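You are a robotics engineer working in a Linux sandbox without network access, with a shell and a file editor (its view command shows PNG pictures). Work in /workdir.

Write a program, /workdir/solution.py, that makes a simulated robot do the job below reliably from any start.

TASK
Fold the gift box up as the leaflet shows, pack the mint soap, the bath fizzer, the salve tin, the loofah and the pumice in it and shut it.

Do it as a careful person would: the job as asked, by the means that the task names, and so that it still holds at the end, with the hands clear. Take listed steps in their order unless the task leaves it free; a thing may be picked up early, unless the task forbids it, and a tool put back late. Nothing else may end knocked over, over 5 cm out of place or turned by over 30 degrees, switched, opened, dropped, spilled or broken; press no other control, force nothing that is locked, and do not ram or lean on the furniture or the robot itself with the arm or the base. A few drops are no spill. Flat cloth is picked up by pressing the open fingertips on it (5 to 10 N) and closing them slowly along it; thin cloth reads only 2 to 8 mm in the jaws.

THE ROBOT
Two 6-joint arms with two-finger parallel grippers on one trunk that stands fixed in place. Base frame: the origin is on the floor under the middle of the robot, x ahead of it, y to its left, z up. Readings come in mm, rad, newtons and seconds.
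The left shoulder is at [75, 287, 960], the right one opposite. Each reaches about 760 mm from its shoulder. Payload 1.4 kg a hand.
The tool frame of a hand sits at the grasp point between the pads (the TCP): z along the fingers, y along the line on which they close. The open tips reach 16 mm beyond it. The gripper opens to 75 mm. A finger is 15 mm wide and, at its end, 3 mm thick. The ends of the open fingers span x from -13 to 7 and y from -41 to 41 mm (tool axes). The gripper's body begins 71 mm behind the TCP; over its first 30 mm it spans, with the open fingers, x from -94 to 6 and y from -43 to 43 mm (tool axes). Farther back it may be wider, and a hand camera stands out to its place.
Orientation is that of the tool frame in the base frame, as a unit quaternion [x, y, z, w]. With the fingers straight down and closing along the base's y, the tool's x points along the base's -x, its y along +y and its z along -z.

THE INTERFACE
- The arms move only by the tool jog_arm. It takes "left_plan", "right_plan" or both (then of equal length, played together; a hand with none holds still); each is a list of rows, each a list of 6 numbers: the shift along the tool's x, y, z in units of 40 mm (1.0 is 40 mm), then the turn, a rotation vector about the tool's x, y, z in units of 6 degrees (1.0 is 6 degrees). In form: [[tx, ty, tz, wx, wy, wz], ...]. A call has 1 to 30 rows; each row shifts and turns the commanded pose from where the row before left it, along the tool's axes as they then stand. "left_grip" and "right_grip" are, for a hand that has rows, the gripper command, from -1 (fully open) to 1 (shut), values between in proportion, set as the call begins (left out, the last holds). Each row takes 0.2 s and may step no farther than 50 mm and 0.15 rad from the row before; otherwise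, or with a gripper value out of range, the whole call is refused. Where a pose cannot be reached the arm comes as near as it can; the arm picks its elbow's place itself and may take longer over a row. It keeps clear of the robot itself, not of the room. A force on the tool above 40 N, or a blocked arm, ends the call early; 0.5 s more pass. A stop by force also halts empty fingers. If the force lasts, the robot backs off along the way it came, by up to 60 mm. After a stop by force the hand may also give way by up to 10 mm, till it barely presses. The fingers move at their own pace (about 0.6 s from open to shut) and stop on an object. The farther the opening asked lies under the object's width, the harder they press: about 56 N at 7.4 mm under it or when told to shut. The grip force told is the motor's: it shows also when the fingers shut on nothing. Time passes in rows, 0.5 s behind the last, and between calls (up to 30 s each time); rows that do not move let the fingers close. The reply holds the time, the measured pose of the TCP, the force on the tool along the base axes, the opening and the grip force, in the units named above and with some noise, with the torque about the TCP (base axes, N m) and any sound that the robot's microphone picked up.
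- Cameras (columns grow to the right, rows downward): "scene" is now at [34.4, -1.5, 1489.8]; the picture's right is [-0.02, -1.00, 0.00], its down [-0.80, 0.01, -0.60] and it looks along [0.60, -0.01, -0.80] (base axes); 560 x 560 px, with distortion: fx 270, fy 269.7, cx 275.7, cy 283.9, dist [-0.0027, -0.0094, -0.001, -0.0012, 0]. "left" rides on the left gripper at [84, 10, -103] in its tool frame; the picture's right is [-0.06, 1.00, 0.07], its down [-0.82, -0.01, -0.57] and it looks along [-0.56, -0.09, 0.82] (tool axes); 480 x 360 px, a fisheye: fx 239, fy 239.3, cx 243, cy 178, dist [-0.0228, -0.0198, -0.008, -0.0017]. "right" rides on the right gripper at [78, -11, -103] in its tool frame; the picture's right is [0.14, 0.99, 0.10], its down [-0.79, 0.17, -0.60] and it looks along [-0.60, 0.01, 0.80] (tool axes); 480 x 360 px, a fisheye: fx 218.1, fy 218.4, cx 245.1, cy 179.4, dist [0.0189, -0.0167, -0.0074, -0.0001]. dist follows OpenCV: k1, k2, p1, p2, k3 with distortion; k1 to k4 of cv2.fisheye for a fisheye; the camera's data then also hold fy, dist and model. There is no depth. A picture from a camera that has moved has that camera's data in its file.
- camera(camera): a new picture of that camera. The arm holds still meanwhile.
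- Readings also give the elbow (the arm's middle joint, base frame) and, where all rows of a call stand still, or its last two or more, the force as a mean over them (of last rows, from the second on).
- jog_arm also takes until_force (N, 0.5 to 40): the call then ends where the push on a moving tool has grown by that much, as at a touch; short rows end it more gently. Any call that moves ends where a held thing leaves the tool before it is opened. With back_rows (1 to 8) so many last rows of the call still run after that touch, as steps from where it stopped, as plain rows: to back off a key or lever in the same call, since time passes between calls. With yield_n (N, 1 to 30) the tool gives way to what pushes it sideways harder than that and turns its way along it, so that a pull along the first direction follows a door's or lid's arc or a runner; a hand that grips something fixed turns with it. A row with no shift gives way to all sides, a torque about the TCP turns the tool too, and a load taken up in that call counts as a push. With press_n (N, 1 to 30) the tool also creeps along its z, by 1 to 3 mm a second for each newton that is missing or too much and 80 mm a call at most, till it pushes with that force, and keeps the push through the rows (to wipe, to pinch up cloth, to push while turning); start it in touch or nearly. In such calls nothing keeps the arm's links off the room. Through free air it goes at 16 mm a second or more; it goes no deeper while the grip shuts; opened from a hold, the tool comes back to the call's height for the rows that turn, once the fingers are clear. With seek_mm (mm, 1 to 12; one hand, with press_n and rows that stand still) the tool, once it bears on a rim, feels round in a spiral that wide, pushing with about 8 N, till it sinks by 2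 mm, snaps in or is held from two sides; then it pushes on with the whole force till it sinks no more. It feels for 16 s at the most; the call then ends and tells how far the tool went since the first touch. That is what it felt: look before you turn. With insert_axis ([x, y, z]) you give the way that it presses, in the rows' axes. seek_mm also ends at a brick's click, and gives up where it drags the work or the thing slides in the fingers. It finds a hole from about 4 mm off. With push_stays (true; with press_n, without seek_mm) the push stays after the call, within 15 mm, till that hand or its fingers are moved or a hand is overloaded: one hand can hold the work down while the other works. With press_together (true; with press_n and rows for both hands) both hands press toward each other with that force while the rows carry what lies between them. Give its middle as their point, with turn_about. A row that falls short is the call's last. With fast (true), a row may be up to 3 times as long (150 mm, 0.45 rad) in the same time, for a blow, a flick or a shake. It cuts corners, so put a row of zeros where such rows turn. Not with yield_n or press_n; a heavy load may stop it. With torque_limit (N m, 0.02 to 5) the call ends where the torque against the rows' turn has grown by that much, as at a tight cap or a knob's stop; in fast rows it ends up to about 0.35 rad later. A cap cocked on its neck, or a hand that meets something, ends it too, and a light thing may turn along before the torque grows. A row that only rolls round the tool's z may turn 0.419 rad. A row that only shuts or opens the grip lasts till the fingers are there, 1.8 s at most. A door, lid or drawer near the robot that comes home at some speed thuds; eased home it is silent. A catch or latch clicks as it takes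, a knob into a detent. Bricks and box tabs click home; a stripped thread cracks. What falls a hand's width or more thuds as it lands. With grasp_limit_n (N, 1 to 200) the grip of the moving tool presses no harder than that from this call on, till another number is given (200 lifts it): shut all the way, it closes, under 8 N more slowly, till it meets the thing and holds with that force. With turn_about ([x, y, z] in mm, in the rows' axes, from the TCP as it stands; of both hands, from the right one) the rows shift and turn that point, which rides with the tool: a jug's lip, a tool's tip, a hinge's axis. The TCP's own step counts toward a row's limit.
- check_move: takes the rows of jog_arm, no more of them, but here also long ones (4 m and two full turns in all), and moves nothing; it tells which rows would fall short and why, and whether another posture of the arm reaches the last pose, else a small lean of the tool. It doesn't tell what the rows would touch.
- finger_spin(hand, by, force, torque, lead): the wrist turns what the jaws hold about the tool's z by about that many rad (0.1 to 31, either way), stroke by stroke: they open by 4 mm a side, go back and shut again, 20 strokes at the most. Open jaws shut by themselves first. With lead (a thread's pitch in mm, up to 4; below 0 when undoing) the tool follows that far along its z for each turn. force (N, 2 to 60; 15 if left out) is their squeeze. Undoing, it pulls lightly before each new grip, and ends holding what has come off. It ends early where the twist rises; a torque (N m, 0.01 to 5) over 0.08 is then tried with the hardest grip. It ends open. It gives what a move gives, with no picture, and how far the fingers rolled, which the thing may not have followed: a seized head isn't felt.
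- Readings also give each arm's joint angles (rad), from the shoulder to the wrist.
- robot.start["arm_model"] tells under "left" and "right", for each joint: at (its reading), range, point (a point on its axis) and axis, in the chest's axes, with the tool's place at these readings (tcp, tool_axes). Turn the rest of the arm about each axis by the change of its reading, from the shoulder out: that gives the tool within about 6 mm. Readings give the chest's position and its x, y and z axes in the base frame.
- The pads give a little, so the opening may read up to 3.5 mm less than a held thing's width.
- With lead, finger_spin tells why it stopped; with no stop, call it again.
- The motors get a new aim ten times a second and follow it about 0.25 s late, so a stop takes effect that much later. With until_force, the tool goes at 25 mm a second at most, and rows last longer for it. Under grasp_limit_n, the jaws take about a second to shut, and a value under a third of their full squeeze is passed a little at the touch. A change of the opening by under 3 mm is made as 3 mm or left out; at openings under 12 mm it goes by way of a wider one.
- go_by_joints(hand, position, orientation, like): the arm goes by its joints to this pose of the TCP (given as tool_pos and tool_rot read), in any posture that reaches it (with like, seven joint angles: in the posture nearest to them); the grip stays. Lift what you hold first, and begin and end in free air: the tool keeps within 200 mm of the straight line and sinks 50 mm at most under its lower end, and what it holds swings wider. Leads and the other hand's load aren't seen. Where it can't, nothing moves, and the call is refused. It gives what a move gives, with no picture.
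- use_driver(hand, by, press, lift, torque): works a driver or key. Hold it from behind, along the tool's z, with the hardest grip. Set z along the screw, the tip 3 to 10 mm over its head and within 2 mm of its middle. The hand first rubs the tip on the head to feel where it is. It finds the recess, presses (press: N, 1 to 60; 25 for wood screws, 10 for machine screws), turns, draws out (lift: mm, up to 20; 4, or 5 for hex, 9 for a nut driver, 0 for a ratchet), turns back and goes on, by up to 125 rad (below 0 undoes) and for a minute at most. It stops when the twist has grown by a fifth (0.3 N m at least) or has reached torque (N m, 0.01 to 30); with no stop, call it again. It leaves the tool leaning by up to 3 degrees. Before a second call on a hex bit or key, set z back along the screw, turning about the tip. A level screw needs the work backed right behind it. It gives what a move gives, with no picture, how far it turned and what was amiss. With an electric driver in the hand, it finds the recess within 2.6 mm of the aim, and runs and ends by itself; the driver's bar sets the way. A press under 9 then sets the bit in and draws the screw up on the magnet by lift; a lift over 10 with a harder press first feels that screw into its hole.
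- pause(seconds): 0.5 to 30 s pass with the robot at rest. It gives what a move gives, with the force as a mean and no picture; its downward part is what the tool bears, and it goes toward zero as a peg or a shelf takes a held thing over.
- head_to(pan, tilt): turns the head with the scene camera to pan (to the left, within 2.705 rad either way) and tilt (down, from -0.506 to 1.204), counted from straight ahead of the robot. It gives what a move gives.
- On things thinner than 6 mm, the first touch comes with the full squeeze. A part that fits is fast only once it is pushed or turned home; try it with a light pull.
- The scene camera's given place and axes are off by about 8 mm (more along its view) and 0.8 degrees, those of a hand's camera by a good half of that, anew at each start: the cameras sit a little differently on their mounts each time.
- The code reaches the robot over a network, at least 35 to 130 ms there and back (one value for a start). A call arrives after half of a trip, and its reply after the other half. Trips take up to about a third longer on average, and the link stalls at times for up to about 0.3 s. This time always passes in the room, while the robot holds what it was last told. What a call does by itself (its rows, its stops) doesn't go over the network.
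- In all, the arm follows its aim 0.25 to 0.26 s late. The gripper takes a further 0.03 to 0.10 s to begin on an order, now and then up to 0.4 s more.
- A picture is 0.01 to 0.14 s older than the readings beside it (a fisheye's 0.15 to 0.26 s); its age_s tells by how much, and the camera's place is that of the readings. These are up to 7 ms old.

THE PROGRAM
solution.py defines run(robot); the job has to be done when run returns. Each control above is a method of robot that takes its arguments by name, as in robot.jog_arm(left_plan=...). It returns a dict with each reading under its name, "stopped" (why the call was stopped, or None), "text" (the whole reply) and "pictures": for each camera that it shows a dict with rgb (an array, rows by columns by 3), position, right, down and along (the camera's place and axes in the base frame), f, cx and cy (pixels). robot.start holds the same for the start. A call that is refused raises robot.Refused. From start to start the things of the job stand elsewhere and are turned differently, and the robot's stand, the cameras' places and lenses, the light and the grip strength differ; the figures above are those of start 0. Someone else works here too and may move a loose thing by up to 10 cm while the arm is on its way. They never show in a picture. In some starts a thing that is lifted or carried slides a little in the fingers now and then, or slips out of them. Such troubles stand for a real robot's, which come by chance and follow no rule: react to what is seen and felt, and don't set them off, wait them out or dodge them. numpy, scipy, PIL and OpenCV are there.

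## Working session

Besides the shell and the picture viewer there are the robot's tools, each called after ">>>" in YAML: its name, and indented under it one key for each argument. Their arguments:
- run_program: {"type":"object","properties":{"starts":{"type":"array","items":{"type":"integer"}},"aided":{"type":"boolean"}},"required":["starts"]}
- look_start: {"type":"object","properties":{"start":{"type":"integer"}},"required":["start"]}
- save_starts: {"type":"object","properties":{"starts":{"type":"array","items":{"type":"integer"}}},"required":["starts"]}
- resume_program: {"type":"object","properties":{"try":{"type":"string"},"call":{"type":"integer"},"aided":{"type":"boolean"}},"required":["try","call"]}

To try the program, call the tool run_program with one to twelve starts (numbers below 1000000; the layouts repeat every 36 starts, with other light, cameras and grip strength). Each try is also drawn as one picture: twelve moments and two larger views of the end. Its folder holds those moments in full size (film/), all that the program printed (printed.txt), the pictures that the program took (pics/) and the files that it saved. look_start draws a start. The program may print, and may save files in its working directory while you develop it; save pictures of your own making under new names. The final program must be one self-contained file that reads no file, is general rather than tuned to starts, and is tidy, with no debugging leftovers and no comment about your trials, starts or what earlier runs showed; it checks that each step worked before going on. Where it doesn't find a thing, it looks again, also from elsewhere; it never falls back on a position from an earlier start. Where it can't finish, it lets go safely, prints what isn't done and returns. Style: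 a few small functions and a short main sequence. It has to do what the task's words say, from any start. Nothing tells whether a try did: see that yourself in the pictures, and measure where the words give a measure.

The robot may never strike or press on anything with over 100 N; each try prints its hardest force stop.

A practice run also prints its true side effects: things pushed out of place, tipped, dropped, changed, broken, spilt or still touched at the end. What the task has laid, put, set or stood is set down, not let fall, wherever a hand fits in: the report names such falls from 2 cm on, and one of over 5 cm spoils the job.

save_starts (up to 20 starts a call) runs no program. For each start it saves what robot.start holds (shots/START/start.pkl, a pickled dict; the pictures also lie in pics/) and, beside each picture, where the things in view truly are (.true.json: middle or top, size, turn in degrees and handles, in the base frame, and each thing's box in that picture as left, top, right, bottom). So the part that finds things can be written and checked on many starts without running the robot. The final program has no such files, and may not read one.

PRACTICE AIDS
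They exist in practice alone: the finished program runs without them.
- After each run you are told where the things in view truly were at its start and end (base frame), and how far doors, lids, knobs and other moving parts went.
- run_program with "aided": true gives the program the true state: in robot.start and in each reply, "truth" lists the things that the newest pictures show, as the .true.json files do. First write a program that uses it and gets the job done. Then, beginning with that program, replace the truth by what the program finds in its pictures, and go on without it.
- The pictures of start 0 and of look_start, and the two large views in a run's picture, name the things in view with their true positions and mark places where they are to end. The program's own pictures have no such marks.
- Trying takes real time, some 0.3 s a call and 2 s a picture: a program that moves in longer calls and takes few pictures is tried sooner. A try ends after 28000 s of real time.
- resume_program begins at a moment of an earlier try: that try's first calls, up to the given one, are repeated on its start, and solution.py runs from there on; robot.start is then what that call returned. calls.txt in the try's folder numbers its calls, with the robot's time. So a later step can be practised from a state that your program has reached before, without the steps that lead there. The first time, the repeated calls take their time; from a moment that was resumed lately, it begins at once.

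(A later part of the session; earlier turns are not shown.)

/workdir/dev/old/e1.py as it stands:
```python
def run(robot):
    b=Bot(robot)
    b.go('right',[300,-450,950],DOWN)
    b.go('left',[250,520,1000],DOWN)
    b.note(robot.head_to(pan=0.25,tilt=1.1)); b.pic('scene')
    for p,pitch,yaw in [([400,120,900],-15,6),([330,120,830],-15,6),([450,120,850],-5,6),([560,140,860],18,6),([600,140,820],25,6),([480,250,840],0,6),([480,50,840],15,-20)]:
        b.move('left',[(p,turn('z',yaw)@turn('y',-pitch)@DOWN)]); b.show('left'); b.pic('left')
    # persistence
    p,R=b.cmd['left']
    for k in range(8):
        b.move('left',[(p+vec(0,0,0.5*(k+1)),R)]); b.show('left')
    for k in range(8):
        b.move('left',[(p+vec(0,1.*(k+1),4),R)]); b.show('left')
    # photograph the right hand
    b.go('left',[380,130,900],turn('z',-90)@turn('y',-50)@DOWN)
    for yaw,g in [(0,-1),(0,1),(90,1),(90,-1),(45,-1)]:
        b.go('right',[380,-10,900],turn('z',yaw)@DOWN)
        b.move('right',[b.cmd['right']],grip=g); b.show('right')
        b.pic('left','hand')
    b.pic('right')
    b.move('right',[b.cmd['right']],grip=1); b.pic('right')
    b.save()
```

```bash
cd /workdir && cat dev/find.py dev/rig.py
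```

```text
CELL = 4.0
MAP = np.stack(np.meshgrid(np.arange(100, 920, CELL), np.arange(-560, 800, CELL), indexing="ij"), -1)
BOARD = np.array(mirrored([(-120, 85), (120, 85)]), float)


def from_above(belief, view, places, height):
    """A picture's colours at (x, y) places of a level plane."""
    R, p = belief.camera(view)
    return sample(view.rgb, view.pixels((np.insert(places, 2, height, -1) - p) @ R))


def slopes(image, blur=1.0):
    smooth = cv2.GaussianBlur(image.astype(np.float32), (0, 0), blur)
    return np.array(np.gradient(smooth, axis=(0, 1)))


def drawn(outlines, shape, middle, heading):
    """A mask of outlines (mm) that are turned by a heading and laid about a cell."""
    mask = np.zeros(shape, np.uint8)
    for outline in outlines:
        cells = outline @ turn("z", heading)[:2, :2].T / CELL + middle
        cv2.fillPoly(mask, [np.round(16 * cells[:, ::-1]).astype(np.int32)], 1, shift=4)
    return mask


def best_match(image, outlines, headings):
    """The x, y and heading at which outlines best enclose something bright on the map, and how well (up to 1)."""
    seen = slopes(image)
    seen /= np.linalg.norm(seen, axis=0) + 0.01 * (image.mean() + 25)
    best = (None, -1.0)
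    for heading in headings:
        shape = slopes(drawn(outlines, (181, 181), 90, heading))
        score = sum(cv2.filter2D(a, -1, b, borderType=cv2.BORDER_CONSTANT) for a, b in zip(seen, shape))
        score /= np.linalg.norm(shape, axis=0).sum()
        cell = np.unravel_index(score.argmax(), score.shape)
        if score[cell] > best[1]:
            best = (vec(*MAP[cell], heading), score[cell])
    return best


def box_outlines(belief, view):
    """What the box's panels hide of the table from a camera, in the box's frame."""
    box_R, box_p = belief.box()
    eye = box_R.T @ (belief.camera(view)[1] - box_p)
    outlines = []
    for (_, _, _, outline), (R, t) in zip(PANELS.values(), panel_frames(belief.folds()).values()):
        rays = np.insert(vec(*outline), 2, CARD, 1) @ R.T + t - eye
        outlines.append((eye - rays * eye[2] / rays[:, 2:])[:, :2])
    return outlines


def find_box(belief, view, headings):
    """Search a scene picture for the box, wherever it lies; tells the share of its outline that was met."""
    height = belief.get("box")[2]
    colours = from_above(belief, view, MAP, height)
    (x, y, heading), _ = best_match(colours[..., 2] - 0.4 * colours[..., 1], box_outlines(belief, view), headings)
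    belief.mean[belief.at["box"]] = x, y, height, heading
    belief.loosen("box", (10, 10, 0, 2))
    return belief.see_box(view)


def bare_wood(colours, box):
    """Masks of the table's top and of the things on it; the wood is known by its colour round the box."""
    near, red = cv2.dilate(box, disc(4)), colours[..., 0]
    around = (cv2.dilate(box, disc(12)) > near) & (red > 0.6 * np.median(red[box > 0]))
    warmth = cv2.GaussianBlur(np.log((red + 30) / (colours[..., 2] + 30)), (0, 0), 1)
    usual, bright = np.median(warmth[around]), np.median(red[around])
    sharp = np.linalg.norm(slopes(np.log(colours + 30), 0.8), axis=0).max(-1) > 0.05
    other = (warmth < usual - 0.05 - 0.35 * abs(usual)) | (red < 0.45 * bright) | sharp
    other = cv2.morphologyEx(other.astype(np.uint8) & (1 - near), cv2.MORPH_CLOSE, disc(4))
    _, regions, stats, _ = cv2.connectedComponentsWithStats(other)
    things = other & (stats[regions, cv2.CC_STAT_AREA] > 400)
    wood = cv2.morphologyEx((1 - things) & (red > 0.7 * bright) & (1 - near), cv2.MORPH_OPEN, disc(4))
    _, regions = cv2.connectedComponents(wood | near)
    hull = cv2.convexHull(cv2.findNonZero(wood & (regions == np.median(regions[box > 0]))))
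    return cv2.fillConvexPoly(0 * wood, hull, 1), things


class Table:
    """What a scene picture tells of the room round the box: the table's top, the things on it and the treats' board."""

    def __init__(self, belief, view):
        x, y, height, heading = belief.get("box")
        colours = from_above(belief, view, MAP, height)
        self.find_board(belief, view)
        top, things = bare_wood(colours, self.mask(box_outlines(belief, view), (x, y, heading)))
        things &= (cv2.erode(top, disc(4)) > 0) | (MAP[..., 0] > 450)
        things |= self.mask([BOARD], self.board)
        self.inside, self.clear = (CELL * cv2.distanceTransform(a, cv2.DIST_L2, 5) for a in (top, 1 - things))

    def find_board(self, belief, view):
        red = from_above(belief, view, MAP, belief.get("box")[2] + BOARD_HEIGHT)[..., 0]
        self.board, _ = best_match(255 - red, [BOARD], range(0, 180, 3))

    @staticmethod
    def mask(outlines, place):
        return drawn(outlines, MAP.shape[:2], (vec(*place[:2]) - MAP[0, 0]) / CELL, place[2])

    @staticmethod
    def least(image, points, stations):
        """The lowest value of a map under points of the box, for each station (x, y, heading) of the box."""
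        R, p = station_frames(stations, 0)
        cells = np.round(((points @ np.swapaxes(R, 1, 2) + p[:, None])[..., :2] - MAP[0, 0]) / CELL).astype(int)
        cells = np.clip(cells, 0, np.array(image.shape) - 1)
        return image[cells[..., 0], cells[..., 1]].min(1)


def disc(radius):
    return cv2.getStructuringElement(cv2.MORPH_ELLIPSE, (2 * radius + 1, 2 * radius + 1))


def station_frames(stations, height):
    R = Rot.from_rotvec(np.radians(stations[:, 2:]) * vec(0, 0, 1)).as_matrix()
    return R, np.insert(stations[:, :2], 2, height, 1)


TREAT_HEIGHT, BOARD_HEIGHT = 22.0, 9.0
TREAT_SHAPES = [(0, size, size) for size in (41, 44, 47, 51, 55)]
TREAT_SHAPES += [(heading, *size) for heading in range(0, 180, 10) for size in ((53, 35), (58, 38), (63, 42))]


class Treat:
    """A round or oblong thing; place is the middle of its underside."""

    def __init__(self, place, heading, length, width, score=1.0):
        self.place, self.heading, self.length, self.width, self.score = vec(*place), heading, length, width, score

    def room(self, points):
        """How far points lie beside it."""
        d = (points - self.place) @ turn("z", self.heading)
        return np.hypot(np.maximum(abs(d[..., 0]) - (self.length - self.width) / 2, 0), d[..., 1]) - self.width / 2


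def edge_field(image, faint):
    """The directions of an image's edges as complex numbers of doubled angle, so that light and dark do not matter."""
    down, across = slopes(image, 0.8)
    slope = np.atleast_3d(down + 1j * across)
    return (slope ** 2).sum(-1) / ((abs(slope) ** 2).sum(-1) + faint ** 2)


def treat_outline(heading, length, width):
    angles, squareness = np.arange(0, 360, 10), 1 if length == width else 0.72
    ring = np.c_[cos(angles), sin(angles)]
    return (np.sign(ring) * abs(ring) ** squareness * (length / 2, width / 2)) @ turn("z", heading)[:2, :2].T


def rim_field(points, cell):
    """The edge field of the hull of points."""
    half = int(48 / cell)
    corners = np.round(4 * (points[:, ::-1] / cell + half) + 1.5).astype(np.int32)
    mask = cv2.fillConvexPoly(np.zeros((8 * half + 4,) * 2, np.float32), cv2.convexHull(corners), 1)
    rim = edge_field(cv2.resize(mask, None, fx=0.25, fy=0.25, interpolation=cv2.INTER_AREA), 1)
    return rim / abs(rim).sum()


def stands_out(belief, view, treat):
    """The share of a treat's surroundings that differs from it in colour."""
    ring = treat_outline(treat.heading, treat.length, treat.width)
    inside, outside = np.log(30 + from_above(belief, view, treat.place[:2] + vec(0.6 * ring, 1.3 * ring), treat.place[2] + TREAT_HEIGHT))
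    return np.mean(abs(outside - np.median(inside, 0)).max(1) > 0.1)


def spot_treats(belief, view, middle, reach, cell=1.5):
    """The treats that a picture shows within reach of a point of the level they lie on, the clearest first."""
    steps = np.arange(-reach - 44, reach + 44, cell)
    grid = np.stack(np.meshgrid(steps, steps, indexing="ij"), -1) + middle[:2]
    edges = edge_field(np.log(from_above(belief, view, grid, middle[2] + TREAT_HEIGHT / 2) + 30), 0.012 * cell)
    ray = middle - belief.camera(view)[1]
    slant, scores = -0.4 * TREAT_HEIGHT * ray[:2] / ray[2], []
    for shape in TREAT_SHAPES:
        ring = treat_outline(*shape)
        rim = (rim_field(ring + slant, cell) + rim_field(np.r_[ring + slant, ring - slant], cell)) / 2
        scores.append(cv2.filter2D(edges.real, -1, rim.real) + cv2.filter2D(edges.imag, -1, rim.imag))
    best, shapes, treats = np.max(scores, 0), np.argmax(scores, 0), []
    best[abs(grid - middle[:2]).max(-1) > reach] = 0
    while best.max() > 0.35:
        at = np.unravel_index(best.argmax(), best.shape)
        treats.append(Treat((*grid[at], middle[2]), *TREAT_SHAPES[shapes[at]]))
        treats[-1].score = best[at] * stands_out(belief, view, treats[-1])
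        best[np.linalg.norm(grid - grid[at], axis=-1) < 36] = 0
    return sorted(treats, key=lambda treat: -treat.score)


TIP = vec(0, 0, 16)
OPEN, SHUT = 75.0, 0.0


def hand_turn(yaw=0.0, ahead=0.0, aside=0.0):
    """A tool orientation: fingers down, then leant ahead and to the left, then turned about the vertical."""
    return turn("z", yaw) @ turn("x", aside) @ turn("y", -ahead) @ DOWN


class Aim:
    """Where a point of the tool is to be, how the tool is turned there and the force it is to push with."""

    def __init__(self, place, R, force=(0, 0, 0), point=TIP):
        self.place, self.R, self.force, self.point = vec(*place), R, vec(*force), vec(*point)

    def within(self, R, p):
        return Aim(R @ self.place + p, R @ self.R, R @ self.force, self.point)

    def pose(self, R, p):
        """The tool's pose for this aim in a frame, or in each of many."""
        return R @ (self.place - self.R @ self.point) + p, R @ self.R

    def shifted(self, *shift):
        return Aim(self.place + shift, self.R, self.force, self.point)

    def toward(self, other, share):
        place = self.place + self.R @ (other.point - self.point)
        swing = Rot.from_rotvec(share * Rot.from_matrix(other.R @ self.R.T).as_rotvec()).as_matrix()
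        return Aim(place + share * (other.place - place), swing @ self.R,
                   self.force + share * (other.force - self.force), other.point)


class Stopped(Exception):
    """A motion could not be carried through."""


class Unfinished(Exception):
    """The job cannot go on."""


class Rig:
    """The robot, moved by true places and forces."""

    def __init__(self, robot):
        self.robot, self.reading, self.belief = robot, robot.start, Belief()
        self.command, self.aim, self.asked = {}, {}, dict.fromkeys(SIDE, OPEN)
        self.trim = {hand: np.zeros(6) for hand in SIDE}
        self.heard, self.table = "", None
        for hand in SIDE:
            self.take_over(hand)

    def read_pose(self, hand):
        return vec(*self.reading[hand + "_tool_pos"]), Rot.from_quat(self.reading[hand + "_tool_rot"]).as_matrix()

    def joints(self, hand):
        return joints_for(hand, *self.read_pose(hand))

    def opening(self, hand):
        return self.reading[hand + "_gripper_width"]

    def take_over(self, hand):
        """Go on from where the arm stands."""
        push = -vec(*self.reading[hand + "_ft_force"])
        loaded = np.linalg.norm(push) > 6
        self.command[hand] = self.felt_command(hand) if loaded else self.read_pose(hand)
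        self.aim[hand] = Aim(*self.belief.tool(hand, self.joints(hand)), push * loaded, (0, 0, 0))

    def felt_command(self, hand):
        """The pose that the motors are pulling toward, going by their torques."""
        q, load = self.joints(hand), np.r_[self.reading[hand + "_ft_force"], 1000 * vec(*self.reading[hand + "_wrist_torque"])]
        return pose_for(hand, q - jacobian(hand, q).T @ load / STIFFNESS)

    def where(self, hand, point=None):
        """The true place of a point of the tool in the box's frame."""
        (p, R), (box_R, box_p) = self.belief.tool(hand, self.joints(hand)), self.belief.box()
        return box_R.T @ (p + R @ (self.aim[hand].point if point is None else vec(*point)) - box_p)

    def joints_at(self, hand, aim):
        p = aim.place - aim.R @ aim.point - self.belief.get(hand + " foot")
        return joints_for(hand, p, aim.R) - self.belief.joint_error(hand)

    def eased(self, hand, aim):
        """The aim with its orientation changed as little as the arm needs to get there."""
        def turned(x):
            return cv2.Rodrigues(x)[0] @ aim.R

        def faults(x):
            q = self.joints_at(hand, Aim(aim.place, turned(x), point=aim.point))
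            left = np.r_[margins(hand, aim.place - turned(x) @ aim.point, turned(x)), 118 - abs(np.degrees(q[5]))]
            return np.r_[x * vec(3, 3, 2), np.minimum(left - 7, 0)]

        if not faults(np.zeros(3)).any():
            return aim
        return Aim(aim.place, turned(least_squares(faults, np.zeros(3), x_scale=0.2, max_nfev=60).x), aim.force, aim.point)

    def command_for(self, hand, aim):
        """The pose to command so that the soft arm, held at the aim, pushes with its force."""
        q = self.joints_at(hand, aim)
        if aim.force.any():
            q = q + jacobian(hand, q, aim.point)[:3].T @ aim.force / STIFFNESS
        return pose_for(hand, np.clip(q + self.trim[hand], JOINT_RANGE[:, 0] + 0.03, JOINT_RANGE[:, 1] - 0.03))

    def row_to(self, hand, aim):
        (p, R), (to_p, to_R) = self.command[hand], self.command_for(hand, aim)
        shift, swing = R.T @ (to_p - p), Rot.from_matrix(R.T @ to_R).as_rotvec()
        shift, swing = shift / max(1, np.linalg.norm(shift) / 48), swing / max(1, np.linalg.norm(swing) / 0.148)
        self.command[hand] = (p + R @ shift, R @ Rot.from_rotvec(swing).as_matrix())
        return np.r_[shift / 40, np.degrees(swing) / 6].tolist()

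    def row_count(self, hand, aim, speed):
        (p, R), (to_p, to_R) = self.command[hand], self.command_for(hand, aim)
        return max(np.linalg.norm(to_p - p) / (0.2 * speed), Rot.from_matrix(R.T @ to_R).magnitude() / 0.12)

    def move(self, paths, speed=150, grip=None, frame=None, **options):
        """Lead the hands through their aims (in the box's frame), in step; tells whether nothing stopped them."""
        frame = frame or self.belief.box()
        plans, stages = {hand: [] for hand in paths}, []
        for stage, aims in enumerate(zip(*paths.values())):
            goals = {hand: self.eased(hand, aim.within(*frame)) for hand, aim in zip(paths, aims)}
            count = int(max(self.row_count(hand, goal, speed) for hand, goal in goals.items())) + 1
            stages += [stage] * count
            for hand, goal in goals.items():
                plans[hand] += [self.row_to(hand, self.aim[hand].toward(goal, (k + 1) / count)) for k in range(count)]
                self.aim[hand] = goal
        for hand, opening in (grip or {}).items():
            options.update(self.grip_order(hand, opening))
        for first in range(0, len(stages), 30):
            part = {hand + "_plan": rows[first:first + 30] for hand, rows in plans.items()}
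            if not self.note(self.robot.jog_arm(**part, **options)):
                row = re.search(r"row (\d+)", self.reading["stopped"] or "")
                rest = row and {hand: aims[stages[first + int(row[1]) - 1]:] for hand, aims in paths.items()}
                return bool(rest) and self.move(rest, speed, None, frame, **options)
        return True

    def grip_order(self, hand, opening):
        self.asked[hand] = opening
        return {hand + "_grip": float(np.clip(1 - 2 * opening / OPEN, -1, 1))}

    def note(self, reading):
        """Take in a reply; tells whether the robot still holds the poses that it was sent to."""
        self.reading = reading
        self.heard += str(reading.get("heard", ""))
        lost = [hand for hand in SIDE
                if reading["stopped"] or hand + " hand out of reach" in reading["text"] or self.gave_up_push(hand)]
        for hand in lost:
            self.take_over(hand)
        harmless = any(f"({hand} hand): the held thing left" in str(reading["stopped"]) and self.asked[hand] > 10 for hand in SIDE)
        if reading["stopped"] and not harmless:
            raise Stopped(reading["stopped"])
        return not lost

    def gave_up_push(self, hand):
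        asked, felt = np.linalg.norm(self.aim[hand].force), np.linalg.norm(self.reading[hand + "_ft_force"])
        return asked > 15 and felt < 5 and np.linalg.norm(self.read_pose(hand)[0] - self.command[hand][0]) > 25

    def go(self, hand, *aims, grip=None, **options):
        return self.move({hand: aims}, grip=None if grip is None else {hand: grip}, **options)

    def travel(self, hand, aim, frame=None, **options):
        """Go to an aim through free air, turning the wrist the way that its joints allow."""
        start, goal = self.aim[hand], self.eased(hand, aim.within(*(frame or self.belief.box())))
        q, to_q = (joints_for(hand, a.place - a.R @ a.point, a.R) for a in (start, goal))
        shares = np.linspace(0, 1, int(np.abs(to_q - q).max() / 0.5) + 2)[1:-1]
        way = [Aim(start.toward(goal, k).place, pose_for(hand, q + k * (to_q - q))[1], point=goal.point) for k in shares]
        return self.go(hand, *way, goal, frame=BASE, **options)

    def park(self, hand):
        if np.linalg.norm(self.aim[hand].place - PARK[hand].place) > 5:
            self.travel(hand, PARK[hand], BASE, speed=220)

    def stay(self, hand, **options):
        return self.go(hand, self.aim[hand], frame=BASE, **options)

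    def pause(self, seconds):
        self.note(self.robot.pause(seconds=seconds))

    def grip(self, hand, opening, limit=200):
        """Set the fingers and wait for them."""
        self.note(self.robot.jog_arm(**{hand + "_plan": [[0.0] * 6]}, **self.grip_order(hand, opening), grasp_limit_n=limit))

    def check(self, hand, least, most):
        """Make sure that the fingers hold something of such a width."""
        if not least <= self.opening(hand) <= most:
            raise Stopped("the fingers missed")

    def resync(self, hand):
        """In free air: make sure that the robot's commanded pose is the one on record."""
        p, R = self.command[hand]
        try:
            self.note(self.robot.go_by_joints(hand=hand, position=p.tolist(), like=self.reading[hand + "_joint angles"],
                                              orientation=Rot.from_matrix(R).as_quat().tolist()))
        except self.robot.Refused:
            pass

    def settle(self, hand, within=1.5, keep=False):
        """Work off what friction and loads leave between a hand and its aim; with keep, later moves allow for it too."""
        for _ in range(5):
            goal, q = self.joints_at(hand, self.aim[hand]), self.joints(hand)
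            if np.linalg.norm(pose_for(hand, goal)[0] - pose_for(hand, q)[0]) < within:
                break
            self.trim[hand] = np.clip(self.trim[hand] + 0.8 * (goal - q), -0.1, 0.1)
            self.stay(hand)
        self.trim[hand] *= keep

    def picture(self, camera):
        self.pause(0.5)
        picture = self.robot.camera(camera=camera)["pictures"][camera]
        if camera not in SIDE:
            return View(camera, picture)
        self.belief.reset(camera + " play", 0, PLAY)
        return View(camera, picture, self.read_pose(camera))

    def look(self, camera, enough=0.5):
        """Bring the belief up to date with a new picture; tells whether the box was recognised in it."""
        view = self.picture(camera)
        if camera in SIDE and self.opening(camera) > 70:
            self.belief.see_fingers(view, self.opening(camera))
        return self.belief.see_box(view, enough) >= enough

    def approach(self, hand, aim, opening=OPEN):
        """Come to where a motion begins and see from there how the box lies now."""
        self.travel(hand, aim, grip=opening, speed=220, grasp_limit_n=200)
        self.resync(hand)
        self.review(hand, 2)

    def review(self, hand, shift=8, folds=None):
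        """Look how the box lies, which may have shifted; folds gives the likely (angle, spread) of those worked on."""
        self.belief.loosen("box", vec(1, 1, 0, 0.3) * shift)
        for name, (angle, spread) in (folds or {}).items():
            self.belief.reset(name, angle, spread)
        self.look(hand)

    def let_go(self):
        """Open the fingers a little and draw the hands back and up."""
        for hand in SIDE:
            aim = self.aim[hand]
            self.trim[hand] *= 0
            if np.linalg.norm(aim.place - PARK[hand].place) > 60:
                self.grip(hand, self.opening(hand) + 20)
                self.go(hand, Aim(aim.place, aim.R, point=aim.point).shifted(*(vec(0, 0, 60) - 40 * aim.R[:, 2])), frame=BASE)


BASE = (np.eye(3), np.zeros(3))
PARK = {"left": Aim((250, 560, 940), DOWN), "right": Aim((280, -480, 940), DOWN)}
```

```bash
cd /workdir && cat dev/plan.py dev/dbg.py dev/e1.py
```

```text
STATIONS = np.array(list(product(range(240, 481, 12), range(20, 401, 19), range(-40, 111, 10))), float)
ENOUGH, AMPLE = 6.0, 20.0


class Rehearsal:
    """Stands in for the rig and only notes where a motion takes the hands."""

    def __init__(self, motion):
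        self.scenes = [{}]
        motion(self)

    def go(self, hand, *aims, **_):
        for aim in aims:
            self.scenes.append({**self.scenes[-1], hand: aim})

    def approach(self, hand, aim, *_):
        self.go(hand, aim)

    def park(self, hand):
        self.scenes.append({other: aim for other, aim in self.scenes[-1].items() if other != hand})

    def __getattr__(self, _):
        return lambda *_, **__: None

    travel = go


def leeway(rig, motion, stations):
    """How far (degrees or mm) the arms keep from their limits and from each other in a motion, at each station."""
    R, p = station_frames(stations, rig.belief.get("box")[2])
    least, scenes = np.full(len(stations), AMPLE), Rehearsal(motion).scenes
    for before, scene in zip(scenes, scenes[1:]):
        alive = np.nonzero(least > 0)[0]
        for hand, aim in scene.items():
            if aim is not before.get(hand):
                least[alive] = np.minimum(least[alive], slack(hand, *aim.pose(R[alive], p[alive])))
    for scene in scenes:
        alive = np.nonzero(least > 0)[0]
        if len(scene) == 2 and len(alive):
            arms = [arm_balls(hand, *aim.pose(R[alive], p[alive])) for hand, aim in scene.items()]
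            least[alive] = np.minimum(least[alive], gap(*arms))
    return least


def room_at(rig, stations, front=20):
    """How far the box keeps from other things and from tipping off the table, which it needs from u = front on."""
    rim = placed(rig.belief.folds(), RIM_PANEL[::3], RIM_POINT[::3])
    feet = np.array([(front, 60, 0), (front, -60, 0), (76, 60, 0), (76, -60, 0)], float)
    return np.minimum(rig.table.least(rig.table.clear, rim, stations) / 2, rig.table.least(rig.table.inside, feet, stations))


def station_now(rig):
    return rig.belief.get("box")[None, [0, 1, 3]]


def wall_grip(side, flip, ahead, u=10, height=29):
    """An aim that has a standing side wall between the fingers."""
    return Aim((u, 96.5 * SIDE[side], height), turn("y", -ahead) @ hand_turn(90 - 90 * flip))


def take_wall(rig, hand, grip, angle=90):
    """Close a hand on a side wall."""
    above = grip.shifted(0, np.sign(grip.place[1]) * 40 * cos(angle), 0)
    rig.approach(hand, above.shifted(0, 0, 110 - grip.place[2]), 38)
    rig.go(hand, above.shifted(0, 0, 60 - grip.place[2]))
    rig.settle(hand, 3)
    rig.go(hand, above)
    rig.grip(hand, SHUT, 45)
    rig.check(hand, 1.0, 5.0)


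def leave_wall(rig, hand, grip, folds=None):
    rig.grip(hand, 30)
    rig.go(hand, grip.shifted(0, 0, 110 - grip.place[2]))
    rig.review(hand, 6, {("left" if grip.place[1] > 0 else "right") + " side": (88, 4), **(folds or {})})


def carries(rig, start, ends):
    """For each end station the leeway of the best way to carry the box there from a start, and that (hand, side, grip)."""
    legs = [start + share * (ends - start) for share in np.linspace(0.2, 1, 5)]
    passable = np.min([room_at(rig, leg) for leg in legs], 0) >= min(room_at(rig, start)[0], 3)
    best, ways = np.zeros(len(ends)), np.full(len(ends), None)
    for hand, side, flip, ahead in product(SIDE, SIDE, (1, -1), (0, 15, -15, 30, -30)):
        grip = wall_grip(side, flip, ahead)

        def holding(rig):
            rig.go(hand, grip, grip.shifted(0, 0, 80))

        at_start = leeway(rig, holding, start)[0]
        if rig.belief.folds()[side + " side"] > 55 and at_start > 0:
            score = np.min([leeway(rig, holding, leg) for leg in legs], 0).clip(max=at_start) * passable
            for k in np.nonzero(score > best + 1)[0]:
                best[k], ways[k] = score[k], (hand, side, grip)
    return best, ways


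def carry(rig, hand, side, grip, station):
    """Lift the box a little by a side wall and set it down at a station."""
    rig.park(OTHER[hand])
    take_wall(rig, hand, grip, rig.belief.folds()[side + " side"])
    height, way = rig.belief.get("box")[2], np.linspace(station_now(rig)[0], station, 6)
    rig.go(hand, *[grip.shifted(0, 0, 6).within(*frame) for frame in zip(*station_frames(way, height))], frame=BASE, speed=120)
    rig.belief.mean[rig.belief.at["box"]] = np.insert(station, 2, height)
    rig.go(hand, grip)
    leave_wall(rig, hand, grip)


def bring_box(rig, steps, front):
    """Carry the box toward where the first step, and as many as may be of the next ones, can be done."""
    stations = STATIONS[room_at(rig, STATIONS, front) > 3]
    least, score = room_at(rig, stations, front).clip(max=AMPLE), np.zeros(len(stations))
    for ways in steps:
        alive = np.nonzero(least > 3)[0]
        if len(alive):
            least[alive] = np.minimum(least[alive], np.max([leeway(rig, way, stations[alive]) for way in ways], 0) - 4)
        score += np.where(least > 3, least, 0) * (3 if ways is steps[0] else 1)
    direct, ways = carries(rig, station_now(rig), STATIONS)
    for target in stations[score > 0][np.argsort(-score[score > 0] + 0.002 * np.linalg.norm(
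            (stations[score > 0] - station_now(rig)) * (1, 1, 3), axis=1))][:40]:
        both = np.where((STATIONS == target).all(1), direct, 0)
        if both.max() < ENOUGH:
            both = np.minimum(direct, carries(rig, target[None], STATIONS)[0])
        if both.max() > 1:
            return carry(rig, *ways[both.argmax()], STATIONS[both.argmax()])
    raise Unfinished("there is no room to work on the box")


def perform(rig, ways, *later, front=-20):
    """Do a step in the best of its ways, moving the box first if none is within reach; tells whether it ran through."""
    try:
        for _ in range(4):
            scores = [leeway(rig, way, station_now(rig))[0] - 0.01 * k for k, way in enumerate(ways)]
            if max(scores) >= ENOUGH and room_at(rig, station_now(rig), front)[0] > 0:
                way = ways[np.argmax(scores)]
                rig.park(OTHER[next(iter(next(filter(None, Rehearsal(way).scenes))))])
                way(rig)
                return True
            bring_box(rig, [ways, *later], front)
    except Stopped:
        recover(rig)
    return False


def overview(rig):
    """Take the hands out of the way and find the box anew from the head; gives the picture."""
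    for hand in SIDE:
        rig.park(hand)
    view = rig.picture("scene")
    rig.belief.loosen("box", (8, 8, 0, 2.5))
    if rig.belief.see_box(view, 0.7) < 0.7:
        find_box(rig.belief, view, rig.belief.get("box")[3] + np.arange(-60, 61, 3))
    return view


def recover(rig):
    rig.let_go()
    overview(rig)


import zlib, traceback, pickle, copy, base64, time
np.set_printoptions(precision=1,suppress=True,linewidth=200)
SHORT={'front wall':'front','wall top':'top','inner wall':'inner','back wall':'back','lid flap':'flap','left lid wing':'left wing','right lid wing':'right wing'}
ABBR=lambda k:''.join(w[0] for w in k.split()) if ' ' in k else k
class Spy:
    def __init__(s,robot): s.r=robot; s.Refused=robot.Refused; s.T={}; s.cur={}; s.n=0; s.snd=[]; s.start=s.note(robot.start)
    def note(s,r):
        s.cur={t['name']:t for t in r.get('truth',[])}; s.T.update(s.cur)
        for k,v in r.items():
            if 'out of reach' in k or (k=='stopped' and v): say('  !!',s.n,k,v)
            if 'sound' in k or 'hear' in k: say('  ~~',s.n,k,v)
        return r
    def __getattr__(s,k):
        def f(**kw):
            r=getattr(s.r,k)(**kw); s.n+=1; return s.note(r)
        return f
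LOG=[]; DES=[15]; LAST={}
def say(*a,nl='\n'):
    with open('log.txt','a') as f: print(nl+str(a[0]),*a[1:],file=f,end=' ')
def tfolds(T):
    return {SHORT.get(k[9:],k[9:]):t['now'] for k,t in T.items() if 'now' in t}
def tbox(rig):
    b=rig.robot.cur.get('gift box')
    if not b: return ''
    R,p=rig.belief.box(); d=np.round(R.T@(vec(*b['centre'])-p-vec(0,0,1.5))).astype(int)
    return f"{d} {((b['yaw']+90-rig.belief.get('box')[3]+180)%360-180) if 'yaw' in b else 99:.1f}"+(f" tilt{b['tilt']}" if b.get('tilt') else '')
def newbox(rig):
    t=tbox(rig); o=LAST.get('box'); LAST['box']=t or o; return '' if t==o else t
def sh(rig,h=None,tag=''):
    R,p=rig.belief.box(); o=[]
    for h in ([h] if h else SIDE):
        o+=[h[0],np.round(R.T@(rig.aim[h].place-p)).astype(int),np.round(rig.where(h)).astype(int),'F',np.round(R.T@rig.reading[h+'_ft_force']).astype(int),f'w{rig.opening(h):.0f}','L',np.round(np.degrees(np.arcsin((R.T@rig.belief.tool(h,rig.joints(h))[1])[:2,2]))).astype(int)]
    o+=[f'DESYNC{h[0]}{d:.0f}' for h in SIDE for d in [np.linalg.norm(rig.felt_command(h)[0]-rig.command[h][0])] if d>DES[0]]
    g=gap(*[arm_balls(h,*rig.read_pose(h)) for h in SIDE]); o+=[f'gap{g:.0f}'] if g<25 else []
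    say(rig.robot.n,tag,*o,'|',newbox(rig),' '.join(f'{ABBR(k)}={v:.1f}' if abs(v)<10 else f'{ABBR(k)}={v:.0f}' for k,v in sorted(tfolds(rig.robot.cur).items()) if abs(v-LAST.get(k,0))>.7)); LAST.update({k:v for k,v in tfolds(rig.robot.cur).items() if abs(v-LAST.get(k,0))>.7})
_see=Belief.see_box; _pic=Rig.picture; _move=Rig.move
SEE=[0.9]; RIG=[]; VERB=[1]
def picture(rig,cam):
    v=_pic(rig,cam); LOG.append(dict(n=rig.robot.n,name=cam,pic=v.lens,tool=rig.read_pose(cam) if cam in SIDE else None,before=(rig.belief.mean.copy(),rig.belief.cov.copy()),truth=dict(rig.robot.cur),T=dict(rig.robot.T),off=getattr(rig,'off',None),where=[f.name for f in traceback.extract_stack()[-7:-1]],q={h:rig.joints(h) for h in SIDE},w={h:rig.opening(h) for h in SIDE})); return v
def see_box(b,view,*a,**k):
    LOG[-1]['before']=(b.mean.copy(),b.cov.copy()); t=time.process_time()
    r=_see(b,view,*a,**k); LOG[-1]['after']=b.mean.copy(); tf=tfolds(RIG[0].robot.cur)
    if not CHEAT[0] and r<SEE[0]: say(RIG[0].robot.n,'see',view.name,f'#{len(LOG)-1} {r:.2f} {time.process_time()-t:.1f}s',b.get('box'),'err',tbox(RIG[0]),' '.join(f"{ABBR(k)}={v:.0f}"+(f"/{tf[k]:.0f}" if k in tf else '') for k,v in b.folds().items() if abs(tf.get(k,v)-v)>3))
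    return r
def move(rig,paths,*a,**k):
    r=_move(rig,paths,*a,**k)
    if VERB[0]: sh(rig,list(paths)[0] if len(paths)==1 else None)
    return r
Belief.see_box=see_box; Rig.picture=picture; Rig.move=move
MARKS={}
def mark(rig,name):
    rig.reading=rig.robot.pause(seconds=0.5)
    MARKS[name]=copy.deepcopy(dict({k:v for k,v in rig.__dict__.items() if k not in('robot','reading','belief','aim','table')},table=rig.table and {k:np.asarray(v).clip(-999,255).astype(np.uint8) if k!='board' else v for k,v in rig.table.__dict__.items()},n=rig.robot.n,T=rig.robot.T,belief=rig.belief.__dict__,aim={h:a.__dict__ for h,a in rig.aim.items()}))
    say('== mark',name,rig.robot.n,f"t={rig.reading['time_s']:.0f}")
def begin(robot):
    rig=Rig(Spy(robot)); RIG[:]=[rig]
    if RESUME:
        m=pickle.loads(zlib.decompress(base64.b64decode(RESUME))); rig.robot.n=m.pop('n'); rig.robot.T=m.pop('T'); rig.belief.__dict__.update(m.pop('belief')); rig.aim={h:Aim(**a) for h,a in m.pop('aim').items()}; t=m.pop('table'); rig.table=Table.__new__(Table); rig.table.__dict__.update({k:v.astype(float) for k,v in (t or {}).items()}); rig.__dict__.update(m)
    return rig
def run(robot):
    rig=begin(robot)
    try: main(rig)
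    except (Unfinished,SystemError) as e: say('END',e)
    except Exception: say(traceback.format_exc()[-700:])
    finally:
        pickle.dump(LOG,open('log.pkl','wb')); pickle.dump(MARKS,open('marks.pkl','wb'))
def cheat(rig,off=(1.5,-2.3,-0.55)):
    b=rig.robot.cur['gift box']; x=rig.belief.get('box'); R,p=rig.belief.box()
    c=vec(*b['centre'])-R@vec(off[0],off[1],0)
    rig.belief.mean[rig.belief.at['box']]=[c[0],c[1],x[2],b['yaw']+90-off[2]]
def wait(rig,s,h=None):
    rig.reading=rig.robot.pause(seconds=s); sh(rig,h,f'wait{s}')
CHEAT=[0]
_look=Rig.look; _perform=perform; _carry=carry; _pause=Rig.pause; _recover=recover
def truth_in(rig):
    if CHEAT[0]:
        if 'gift box' in rig.robot.cur: cheat(rig,LAST.setdefault('off',(0,0,0)))
        for k,a in tfolds(rig.robot.T).items(): rig.belief.reset(k,a,0)
def look(rig,cam,*a):
    r=_look(rig,cam,*a) if not CHEAT[0] else rig.picture(cam) and True
    truth_in(rig); return r
def recover(rig):
    say('RECOVER'); _recover(rig); truth_in(rig)
def carry(rig,hand,side,grip,station):
    say(rig.robot.n,'carry',hand,side,np.round(station_now(rig)[0]).astype(int),'>',station.astype(int)); v=VERB[0]; VERB[0]=0; _carry(rig,hand,side,grip,station); VERB[0]=v
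def told(way):
    def f(rig):
        if isinstance(rig,Rig): say(rig.robot.n,way.func.__name__.split('_')[0],*[np.round(v.place[:2]).astype(int) if isinstance(v,Aim) else round(v) if isinstance(v,float) else np.round(v).astype(int).tolist() if isinstance(v,list) else [round(a) for a in v.values()] if isinstance(v,dict) else v for k,v in way.keywords.items() if k in('hand','name','side','yaw')])
        way(rig)
        if isinstance(rig,Rig): BUDGET[0]-=1
        if isinstance(rig,Rig): say('->',changes(rig),nl='')
    return f
def changes(rig,th=2):
    d={k:v for k,v in sorted(tfolds(rig.robot.T).items()) if abs(v-LAST.get(k,0))>th}; LAST.update(d); return ' '.join(f'{ABBR(k)}={v:.0f}' for k,v in d.items())
BUDGET=[999]
def perform(rig,ways,*a,**k):
    if BUDGET[0]<=0: raise SystemError('budget')
    return _perform(rig,[told(w) for w in ways],*a,**k)
def pause(rig,s):
    _pause(rig,s)
    if s>1: say('(',changes(rig,9),')',nl='')
Rig.look=look; Rig.pause=pause
_overview=overview; _transfer=transfer
ITEMS=('pumice','mint soap','loofah','salve tin','bath fizzer')
def overview(rig):
    m=(rig.belief.mean.copy(),rig.belief.cov.copy()); v=_overview(rig)
    if CHEAT[0]: rig.belief.mean,rig.belief.cov=m; truth_in(rig)
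    return v
def nearest(rig,place):
    R,p=rig.belief.box(); c=[(np.linalg.norm((d:=R.T@(vec(*t['centre'])-p)-place)[:2]),n,d,t) for n,t in rig.robot.cur.items() if n in ITEMS]
    if not c: return ''
    _,n,d,t=min(c); return f"{n[:4]} {np.round(d).astype(int)} y{(t.get('yaw',0)-rig.belief.get('box')[3])%180:.0f}"+(f" tilt{t['tilt']}" if t.get('tilt') else '')
def transfer(rig,t,hand,pick,put):
    say(rig.robot.n,'take',hand,np.round(t.place).astype(int),f'{t.length}x{t.width} y{t.heading%180:.0f} s{t.score:.2f} lean{np.degrees(np.arccos(-pick.R[2,2])):.0f}',nearest(rig,t.place))
    _transfer(rig,t,hand,pick,put); say('put',np.round(put.place[:2]).astype(int),nearest(rig,put.place)[4:],nl='')
def main(rig):
    order=[None,'survey','sides','ears','tip','roll','wings','flap','back','pack','shut']; at=lambda n:order.index(STAGE)<order.index(n)
    VERB[0]=0; DES[0]=80; BUDGET[0]=20
    if at('survey'):
        survey(rig); b=rig.robot.T['gift box']; R,p=rig.belief.box(); d=R.T@(vec(*b['centre'])-p)
        rig.off=(d[0],d[1],b['yaw']+90-rig.belief.get('box')[3]); mark(rig,'survey')
    CHEAT[0]=1; LAST['off']=rig.off
    if at('sides'):
        crease(rig,'left side',90,short=35)
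        for s in SIDE: crease(rig,s+' side',90,[crease_ways('right side',70,90)])
        mark(rig,'sides')
    if at('ears'):
        E=['left back ear','right back ear','left front ear','right front ear']
        for k,n in enumerate(E): perform(rig,ear_ways(n,rig.belief.folds()[n]),*[ear_ways(x) for x in E[k+1:]],tip_ways('front'),roll_ways())
        mark(rig,'ears')
        if min(v for k,v in rig.belief.folds().items() if 'ear' in k)<65: return
    if at('tip'):
        perform(rig,tip_ways('front'),roll_ways(),front=-115); mark(rig,'tip')
    if at('roll'):
        perform(rig,roll_ways(),front=-115); mark(rig,'roll')
        if 'click' not in rig.heard: return
    BUDGET[0]=20
    if at('wings'):
        for s in SIDE: crease(rig,s+' wing',90,[crease_ways('right wing',70,90)],20)
        mark(rig,'wings')
    if at('flap'):
        crease(rig,'flap',72,[tip_ways('back')],20); mark(rig,'flap')
    if at('back'):
        perform(rig,tip_ways('back'),pack_ways(),shut_ways(),front=20); mark(rig,'back')
    BUDGET[0]=8
    if at('pack'):
        if max(leeway(rig,w,station_now(rig))[0] for w in shut_ways())<ENOUGH: bring_box(rig,[shut_ways(),pack_ways()],-76)
        pack(rig); mark(rig,'pack')
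    if at('shut'):
        perform(rig,shut_ways(rig.belief.folds()['back']),front=-76); overview(rig); mark(rig,'shut')
```

```bash
cd /workdir && cat dev/job.py
```

```text
HINGES = {"left side": ((0, 96.5), (0, 1), 49.5), "right side": ((0, -96.5), (0, -1), 49.5),
          "left wing": ((205, 91.5), (0, 1), 40.8), "right wing": ((205, -91.5), (0, -1), 40.8),
          "flap": ((268.5, 0), (1, 0), 40.5)}
SETTING_TIME = 10
SPRING = 0.59


def astride(name, flip, inset, tilt, opening=OPEN, press=0, lift=0, share=0):
    """An aim across a hinge, tilted inward about the inner fingertip, which stands so far inside the hinge."""
    hinge, out = (vec(*part, 0) for part in HINGES[name][:2])
    down = vec(0, 0, -1)
    R = turn(np.cross(down, out), tilt) @ np.array([np.cross(flip * out, down), flip * out, down]).T
    along = vec(0, flip * share, 0)
    return Aim(hinge - inset * out + (0, 0, CARD + lift) + R @ along, R, press * down, TIP + along - (0, flip * (opening / 2 + 3), 0))


def lift_edge(rig, hand, flip, name, angle):
    """Start a crease: one finger holds the card down, the other catches the panel's edge, and the hand tilts."""
    width = HINGES[name][2]
    at, share = partial(astride, name, flip, 73 - width * cos(angle)), 12 * (angle < 6)
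    rig.approach(hand, at(-2.3, lift=70))
    rig.go(hand, at(-2.3, lift=6 + width * sin(angle)))
    rig.settle(hand)
    rig.go(hand, at(-2.3), at(-2.3, press=24, share=share), speed=60)
    rig.go(hand, at(-2.3, 70, 24, share=share), grip=50, grasp_limit_n=17)
    rig.go(hand, at(30, 56, 24))
    rig.go(hand, at(33, press=8), grip=OPEN, speed=80)
    rig.go(hand, at(0, press=3), at(0), at(0, lift=70))
    rig.review(hand, 8, {name: (15 + angle, 12)})


def scoop_up(rig, hand, flip, name, angle):
    """Get a finger under a raised panel, pinch the panel upright and bend it a little beyond."""
    at, inward = partial(astride, name, flip, 5), -vec(*HINGES[name][1], 0) * np.interp(angle, (35, 60), (0, 10))
    rig.approach(hand, at(-2.3, lift=70))
    rig.go(hand, at(-2.3, lift=12 + 50 * sin(angle)).shifted(*inward))
    rig.settle(hand)
    rig.go(hand, at(-8, 56, lift=7).shifted(*inward), grip=56)
    rig.go(hand, at(-15, 30, lift=8), at(-15, 3, lift=2), at(-15, 3, 3, 2), grip=SHUT, grasp_limit_n=40)
    rig.grip(hand, SHUT, 40)
    rig.go(hand, at(0, 3, 3, 2), at(30, 3, 3, 3))
    rig.pause(2)
    rig.go(hand, at(-10, 3, 2, 2), at(-10, 3, lift=2))
    rig.grip(hand, 36)
    rig.go(hand, at(0, 3, lift=70))
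    rig.review(hand, 12, {name: (66, 10)})


def bend_over(rig, hand, flip, name, angle, most):
    """Pinch a standing panel and hold it bent far over, since card springs back."""
    def at(fold, depth=18, press=0):
        R = astride(name, flip, 0, fold - 90).R
        return Aim((*HINGES[name][0], CARD / 2), R, (0, 0, -press), TIP + (0, 0, depth))

    start, rest = max(angle, 75), SPRING * most
    rig.approach(hand, at(90, 100), 44)
    rig.go(hand, at(start, 60))
    rig.settle(hand)
    rig.go(hand, at(start))
    rig.grip(hand, SHUT, 45)
    rig.check(hand, 1.0, 6.0)
    rig.go(hand, at(90, press=4), at(most - 25, press=4), at(most, press=4))
    rig.pause(SETTING_TIME)
    rig.go(hand, at(most - 25, press=3), at(rest, press=2), at(rest))
    rig.grip(hand, 30)
    rig.go(hand, at(rest, 60), at(90, 100))
    rig.review(hand, 12, {name: (rest, 5)})


def crease_ways(name, angle, goal):
    motion = lift_edge if angle < 22 else scoop_up if angle < 55 else partial(bend_over, most=goal / SPRING)
    return [partial(motion, hand=hand, flip=flip, name=name, angle=max(angle, 0)) for hand, flip in product(SIDE, (1, -1))]


def crease(rig, name, goal, later=(), front=-20, short=4):
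    """Work on a panel until it stands at an angle by itself, or little short of it."""
    for _ in range(9):
        angle = rig.belief.folds()[name]
        if angle >= goal - short:
            return
        perform(rig, crease_ways(name, angle, goal), crease_ways(name, 70, goal), *later, front=front)
    raise Unfinished(f"the {name} does not stay up")


def hold_down(rig, hand, spot):
    """Pin the box to the table with shut fingertips."""
    rig.park(OTHER[hand])
    rig.approach(hand, spot.shifted(0, 0, 90), SHUT)
    rig.go(hand, spot.shifted(0, 0, 17), spot, Aim(spot.place, spot.R, (0, 0, -18)))


def let_up(rig, hand, spot):
    rig.go(hand, spot, spot.shifted(*(vec(0, 0, 50) - 50 * spot.R[:, 2])))
    rig.park(hand)


def spot(u, v, *orientation):
    return Aim((u, v, CARD), hand_turn(*orientation))


def tuck_ear(rig, hand, held, name, angle, yaws, leans):
    """Sweep an ear far round with shut fingers, then set its side upright again.

    At first only the fingers' tip touches the ear, low down; a higher push would tip the side in and jam the ear.
    """
    side, end, _ = name.split()
    s, e = SIDE[side], 1 if end == "back" else -1

    def at(sweep, lift=0):
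        radius, height, lean, yaw = (np.interp(sweep, (45, 115), ends) for ends in ((44, 38), (12, 35), leans, yaws))
        place = (e * (73.2 + radius * cos(sweep)), s * (100 - radius * sin(sweep)), height + lift)
        return Aim(place, turn("x", -s * lean) @ hand_turn(s * yaw))

    def beside(v, w, push=0):
        return Aim((e * 50, s * v, w), at(68).R, (0, -s * push, 0))

    hold_down(rig, OTHER[hand], held)
    start = min(angle, 30) - 32
    rig.approach(hand, at(start, 80), SHUT)
    rig.go(hand, at(start))
    rig.go(hand, *[at(sweep) for sweep in np.linspace(start, 148, 8)[1:]], speed=80)
    rig.pause(3)
    rig.go(hand, at(110), at(62), at(62, 55), speed=80)
    rig.go(hand, beside(135, 75), beside(135, 38))
    rig.go(hand, beside(98, 38, 1.5), beside(125, 38), beside(110, 110), speed=80)
    rig.review(hand, 3, {name: (80, 12), side + " side": (89, 3)})
    rig.park(hand)
    let_up(rig, OTHER[hand], held)


def ear_ways(name, angle=-14):
    styles = [((yaw, -35), (25, 6)) for yaw in ((5,) if "back" in name else (50, 70, 35))]
    styles += [((85, 40), (8, 0)), ((50, 10), (14, 0))]
    holds = [(hand, spot(0, -10 * s, s * yaw, 10, 35 * s)) for yaw in (10, -20, 40, 70) for hand, s in SIDE.items()]
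    holds += [("left", spot(-160, -50, yaw, 35)) for yaw in (0, 45, 90)]
    return [partial(tuck_ear, hand=hand, held=held, name=name, angle=angle, yaws=yaws, leans=leans)
            for yaws, leans in styles for hand, held in holds]


def pitched(aim, u, degrees, lift):
    """An aim as it lies when the box is tipped about its floor's edge at u."""
    R, edge = turn("y", degrees), vec(u, 0, 0)
    return aim.within(R, edge - R @ edge + (0, 0, lift))


def tip_over(rig, hand, grip, name, degrees, lift, seconds):
    """Start the front or back wall's crease by tipping the box over it, against the table."""
    u = np.sign(degrees) * 76.5
    take_wall(rig, hand, grip)
    rig.go(hand, *[pitched(grip, u, share * degrees, lift) for share in (0.2, 0.45, 0.7, 1)], speed=60)
    rig.pause(seconds)
    rig.go(hand, pitched(grip, u, degrees / 2, lift / 2), grip)
    leave_wall(rig, hand, grip, {name: (20, 8)})


def tip_ways(name):
    height, leans, degrees, lift, seconds = (12, (-18, -8, -28), -48, 8, 4) if name == "front" else (13, (28, 38, 18), 62, 6, 8)
    return [partial(tip_over, hand=hand, grip=wall_grip(side, 1, lean, -35, height), name=name, degrees=degrees, lift=lift, seconds=seconds)
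            for hand, side, lean in product(SIDE, SIDE, leans)]


def roll_front(rig, hand, held, flip):
    """Raise the front wall, roll the inner wall over the ears and press its tabs home."""
    def fork(finger, u, w, tilt, opening, push=0, press=0, lean=8):
        across = finger * opening / 2 + 2 * (finger > 0)
        return Aim((u, 45 * flip, w), hand_turn(-90 * flip, lean, flip * tilt), (push, 0, -press), TIP + (0, flip * across, 0))

    outer, inner, middle = (partial(fork, finger) for finger in (-1, 1, 0))
    hold_down(rig, OTHER[hand], held)
    rig.travel(hand, outer(-150, 110, 0, OPEN).shifted(0, 140 * flip, 0), grip=OPEN)
    rig.approach(hand, outer(-181, 110, 0, OPEN))
    rig.go(hand, outer(-181, 14, 2, OPEN))
    rig.go(hand, outer(-168, 22, 10, OPEN, 2), outer(-148, 42, 20, OPEN, 3), outer(-118, 56, 22, OPEN, 3), speed=80)
    rig.go(hand, outer(-98, 65, 15, 50, 2), outer(-80, 68, 12, 50, 2.5), grip=50)
    rig.pause(3)
    rig.go(hand, outer(-135, 52, 15, 50), outer(-160, 75, 5, 50), outer(-160, 115, 0, 50))
    rig.go(hand, inner(-155, 115, 0, 0), inner(-155, 62, 0, 0), grip=SHUT)
    rig.go(hand, inner(-135, 68, 10, 0, 1), speed=80)
    rig.go(hand, inner(-105, 83, 18, 42, 2), inner(-75, 88, 25, 42, 3), inner(-55, 82, 30, 42, 6, 3),
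           inner(-42, 68, 30, 42, 3, 6), inner(-40, 53, 20, 42, 0, 7), speed=80, grip=42)
    rig.go(hand, outer(-82, 30, 8, 42, 0, 8), outer(-81, 18, 3, 42, 0, 6), speed=80)
    rig.grip(hand, 27)
    rig.go(hand, outer(-80, 8, 0, 27, 1, 6))
    rig.go(hand, middle(-72, 8, 1, 0))
    rig.grip(hand, SHUT)
    let_up(rig, OTHER[hand], held)
    rig.grip(hand, SHUT, 9)
    rig.go(hand, middle(-73.2, 11, 0, 0, 0, 8, 0), middle(-73.2, 11, 0, 0, 0, 8, -21))
    rig.go(hand, middle(-73.2, 9, 0, 0, 0, 14, -22))
    rig.go(hand, middle(-73.2, 11, 0, 0, 0, 0, -21))
    rig.grip(hand, 30)
    rig.go(hand, middle(-73.2, 110, 0, 0))
    rig.review(hand, 8, {name: (90, 1) for name in FOLDS if "front" in name or "side" in name or name in ("top", "inner")})


def roll_ways():
    return [partial(roll_front, hand=hand, flip=flip, held=held) for hand, flip in product(SIDE, (1, -1))
            for held in (spot(25, -10 * flip, 30 * flip, 15, 33 * flip), spot(25, -10 * flip, 0, 10, 35 * flip),
                         spot(10, -10 * flip, -90 * SIDE[hand], 10, -32 * SIDE[hand]))]


def shut_lid(rig, hand, flip, back):
    """One hand forks the front wall, as a stop and as a shoehorn for the flap; the other brings the lid over."""
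    s, helper = SIDE[hand], OTHER[hand]

    def horn(tilt, opening, press=0, lift=0, out=0):
        return Aim((-68.5 - out, -10 * flip, 52.5 + lift), turn("y", -tilt) @ hand_turn(-90 * flip, 3), (0, 0, -press),
                   (0, flip * opening / 2, 7))

    def on_lid(back, lid, push=0, press=0):
        (R, t), lean = panel_frames({"back": back, "lid": lid})["lid"], hand_turn(-90 * s, 10, -22 * s)
        if back + lid < 65:
            return Aim(R @ vec(270, 0, 0) + t, lean, (-push, 0, 0), (0, -4 * s, -2))
        return Aim(R @ vec(250, 0, 0) + t, lean, R @ vec(0, 0, push) - (0, 0, press), (0, -2 * s, 16))

    rig.approach(helper, horn(45, 30, lift=70), 30)
    rig.go(helper, horn(45, 30, lift=25))
    rig.settle(helper)
    rig.go(helper, horn(45, 30), horn(45, 30, 4))
    rig.go(helper, horn(45, 22, 5), grip=22)
    rig.travel(hand, on_lid(back, 0).shifted(35, 0, 70), grip=SHUT)
    rig.resync(hand)
    rig.go(hand, on_lid(back, 0).shifted(35, 0, 0))
    rig.go(hand, *[on_lid(angle, 0, 3) for angle in np.linspace(back + 5, 60, 3)], speed=80)
    rig.go(hand, on_lid(75, 0, 2), on_lid(90, 0, 1.5), on_lid(90, 12, 1.5), speed=80)
    rig.go(hand, *[on_lid(88, angle, 1, 0.5) for angle in (30, 42, 52)], speed=60)
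    rig.go(hand, on_lid(87, 62, 1, 1), on_lid(87, 70, 1, 1), speed=60)
    rig.go(helper, horn(32, 22, 5), horn(20, 22, 5), speed=60)
    rig.go(hand, on_lid(87, 77, 2, 2), on_lid(87, 84, 2, 2), speed=50)
    rig.go(helper, horn(25, 22), horn(25, 22, lift=30, out=16), speed=60)
    rig.go(helper, horn(25, 22, lift=70, out=70))
    rig.go(hand, on_lid(90, 90, 0, 4), on_lid(90, 90, 0, 12), speed=50)
    rig.pause(SETTING_TIME)
    rig.go(hand, on_lid(90, 90), on_lid(90, 90).shifted(0, 0, 130))
    rig.review(helper, 15, {"back": (88, 2), "lid": (90, 15), "flap": (86, 3)})


def shut_ways(back=20):
    return [partial(shut_lid, hand=hand, flip=flip, back=back) for hand, flip in product(SIDE, (1, -1))]


def survey(rig):
    """Find the blank and the free room round it, and learn the arms' and cameras' errors from looks at it."""
    rig.move({hand: [PARK[hand]] for hand in SIDE}, frame=BASE)
    rig.note(rig.robot.head_to(pan=0.2, tilt=1.1))
    rig.belief.reset("box", (390, 150, 740, 0), (10, 10, 8, 2))
    view = rig.picture("scene")
    if find_box(rig.belief, view, range(-150, 210, 3)) < 0.5:
        raise Unfinished("the box's blank was not found")
    for hand in SIDE:
        calibrate(rig, hand)
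    rig.table = Table(rig.belief, view)


def calibrate(rig, hand):
    s, (_, middle) = SIDE[hand], rig.belief.box()
    toward = (middle - SHOULDER[hand]) * (1, 1, 0)
    near = middle - unit(toward) * max(np.linalg.norm(toward) - 480, 0)
    for x, y, z, *orientation in ((-10, 0, 130, -20, 0, 0), (0, 40, 70, -80, 10, 0), (0, 70, 70, 0, 5, -30)):
        place = vec(max(near[0], 330), *near[1:]) + (x, s * y, z)
        rig.travel(hand, Aim(place, hand_turn(*vec(*orientation) * (s, 1, s))), BASE, speed=220)
        rig.look(hand)
    rig.park(hand)
```

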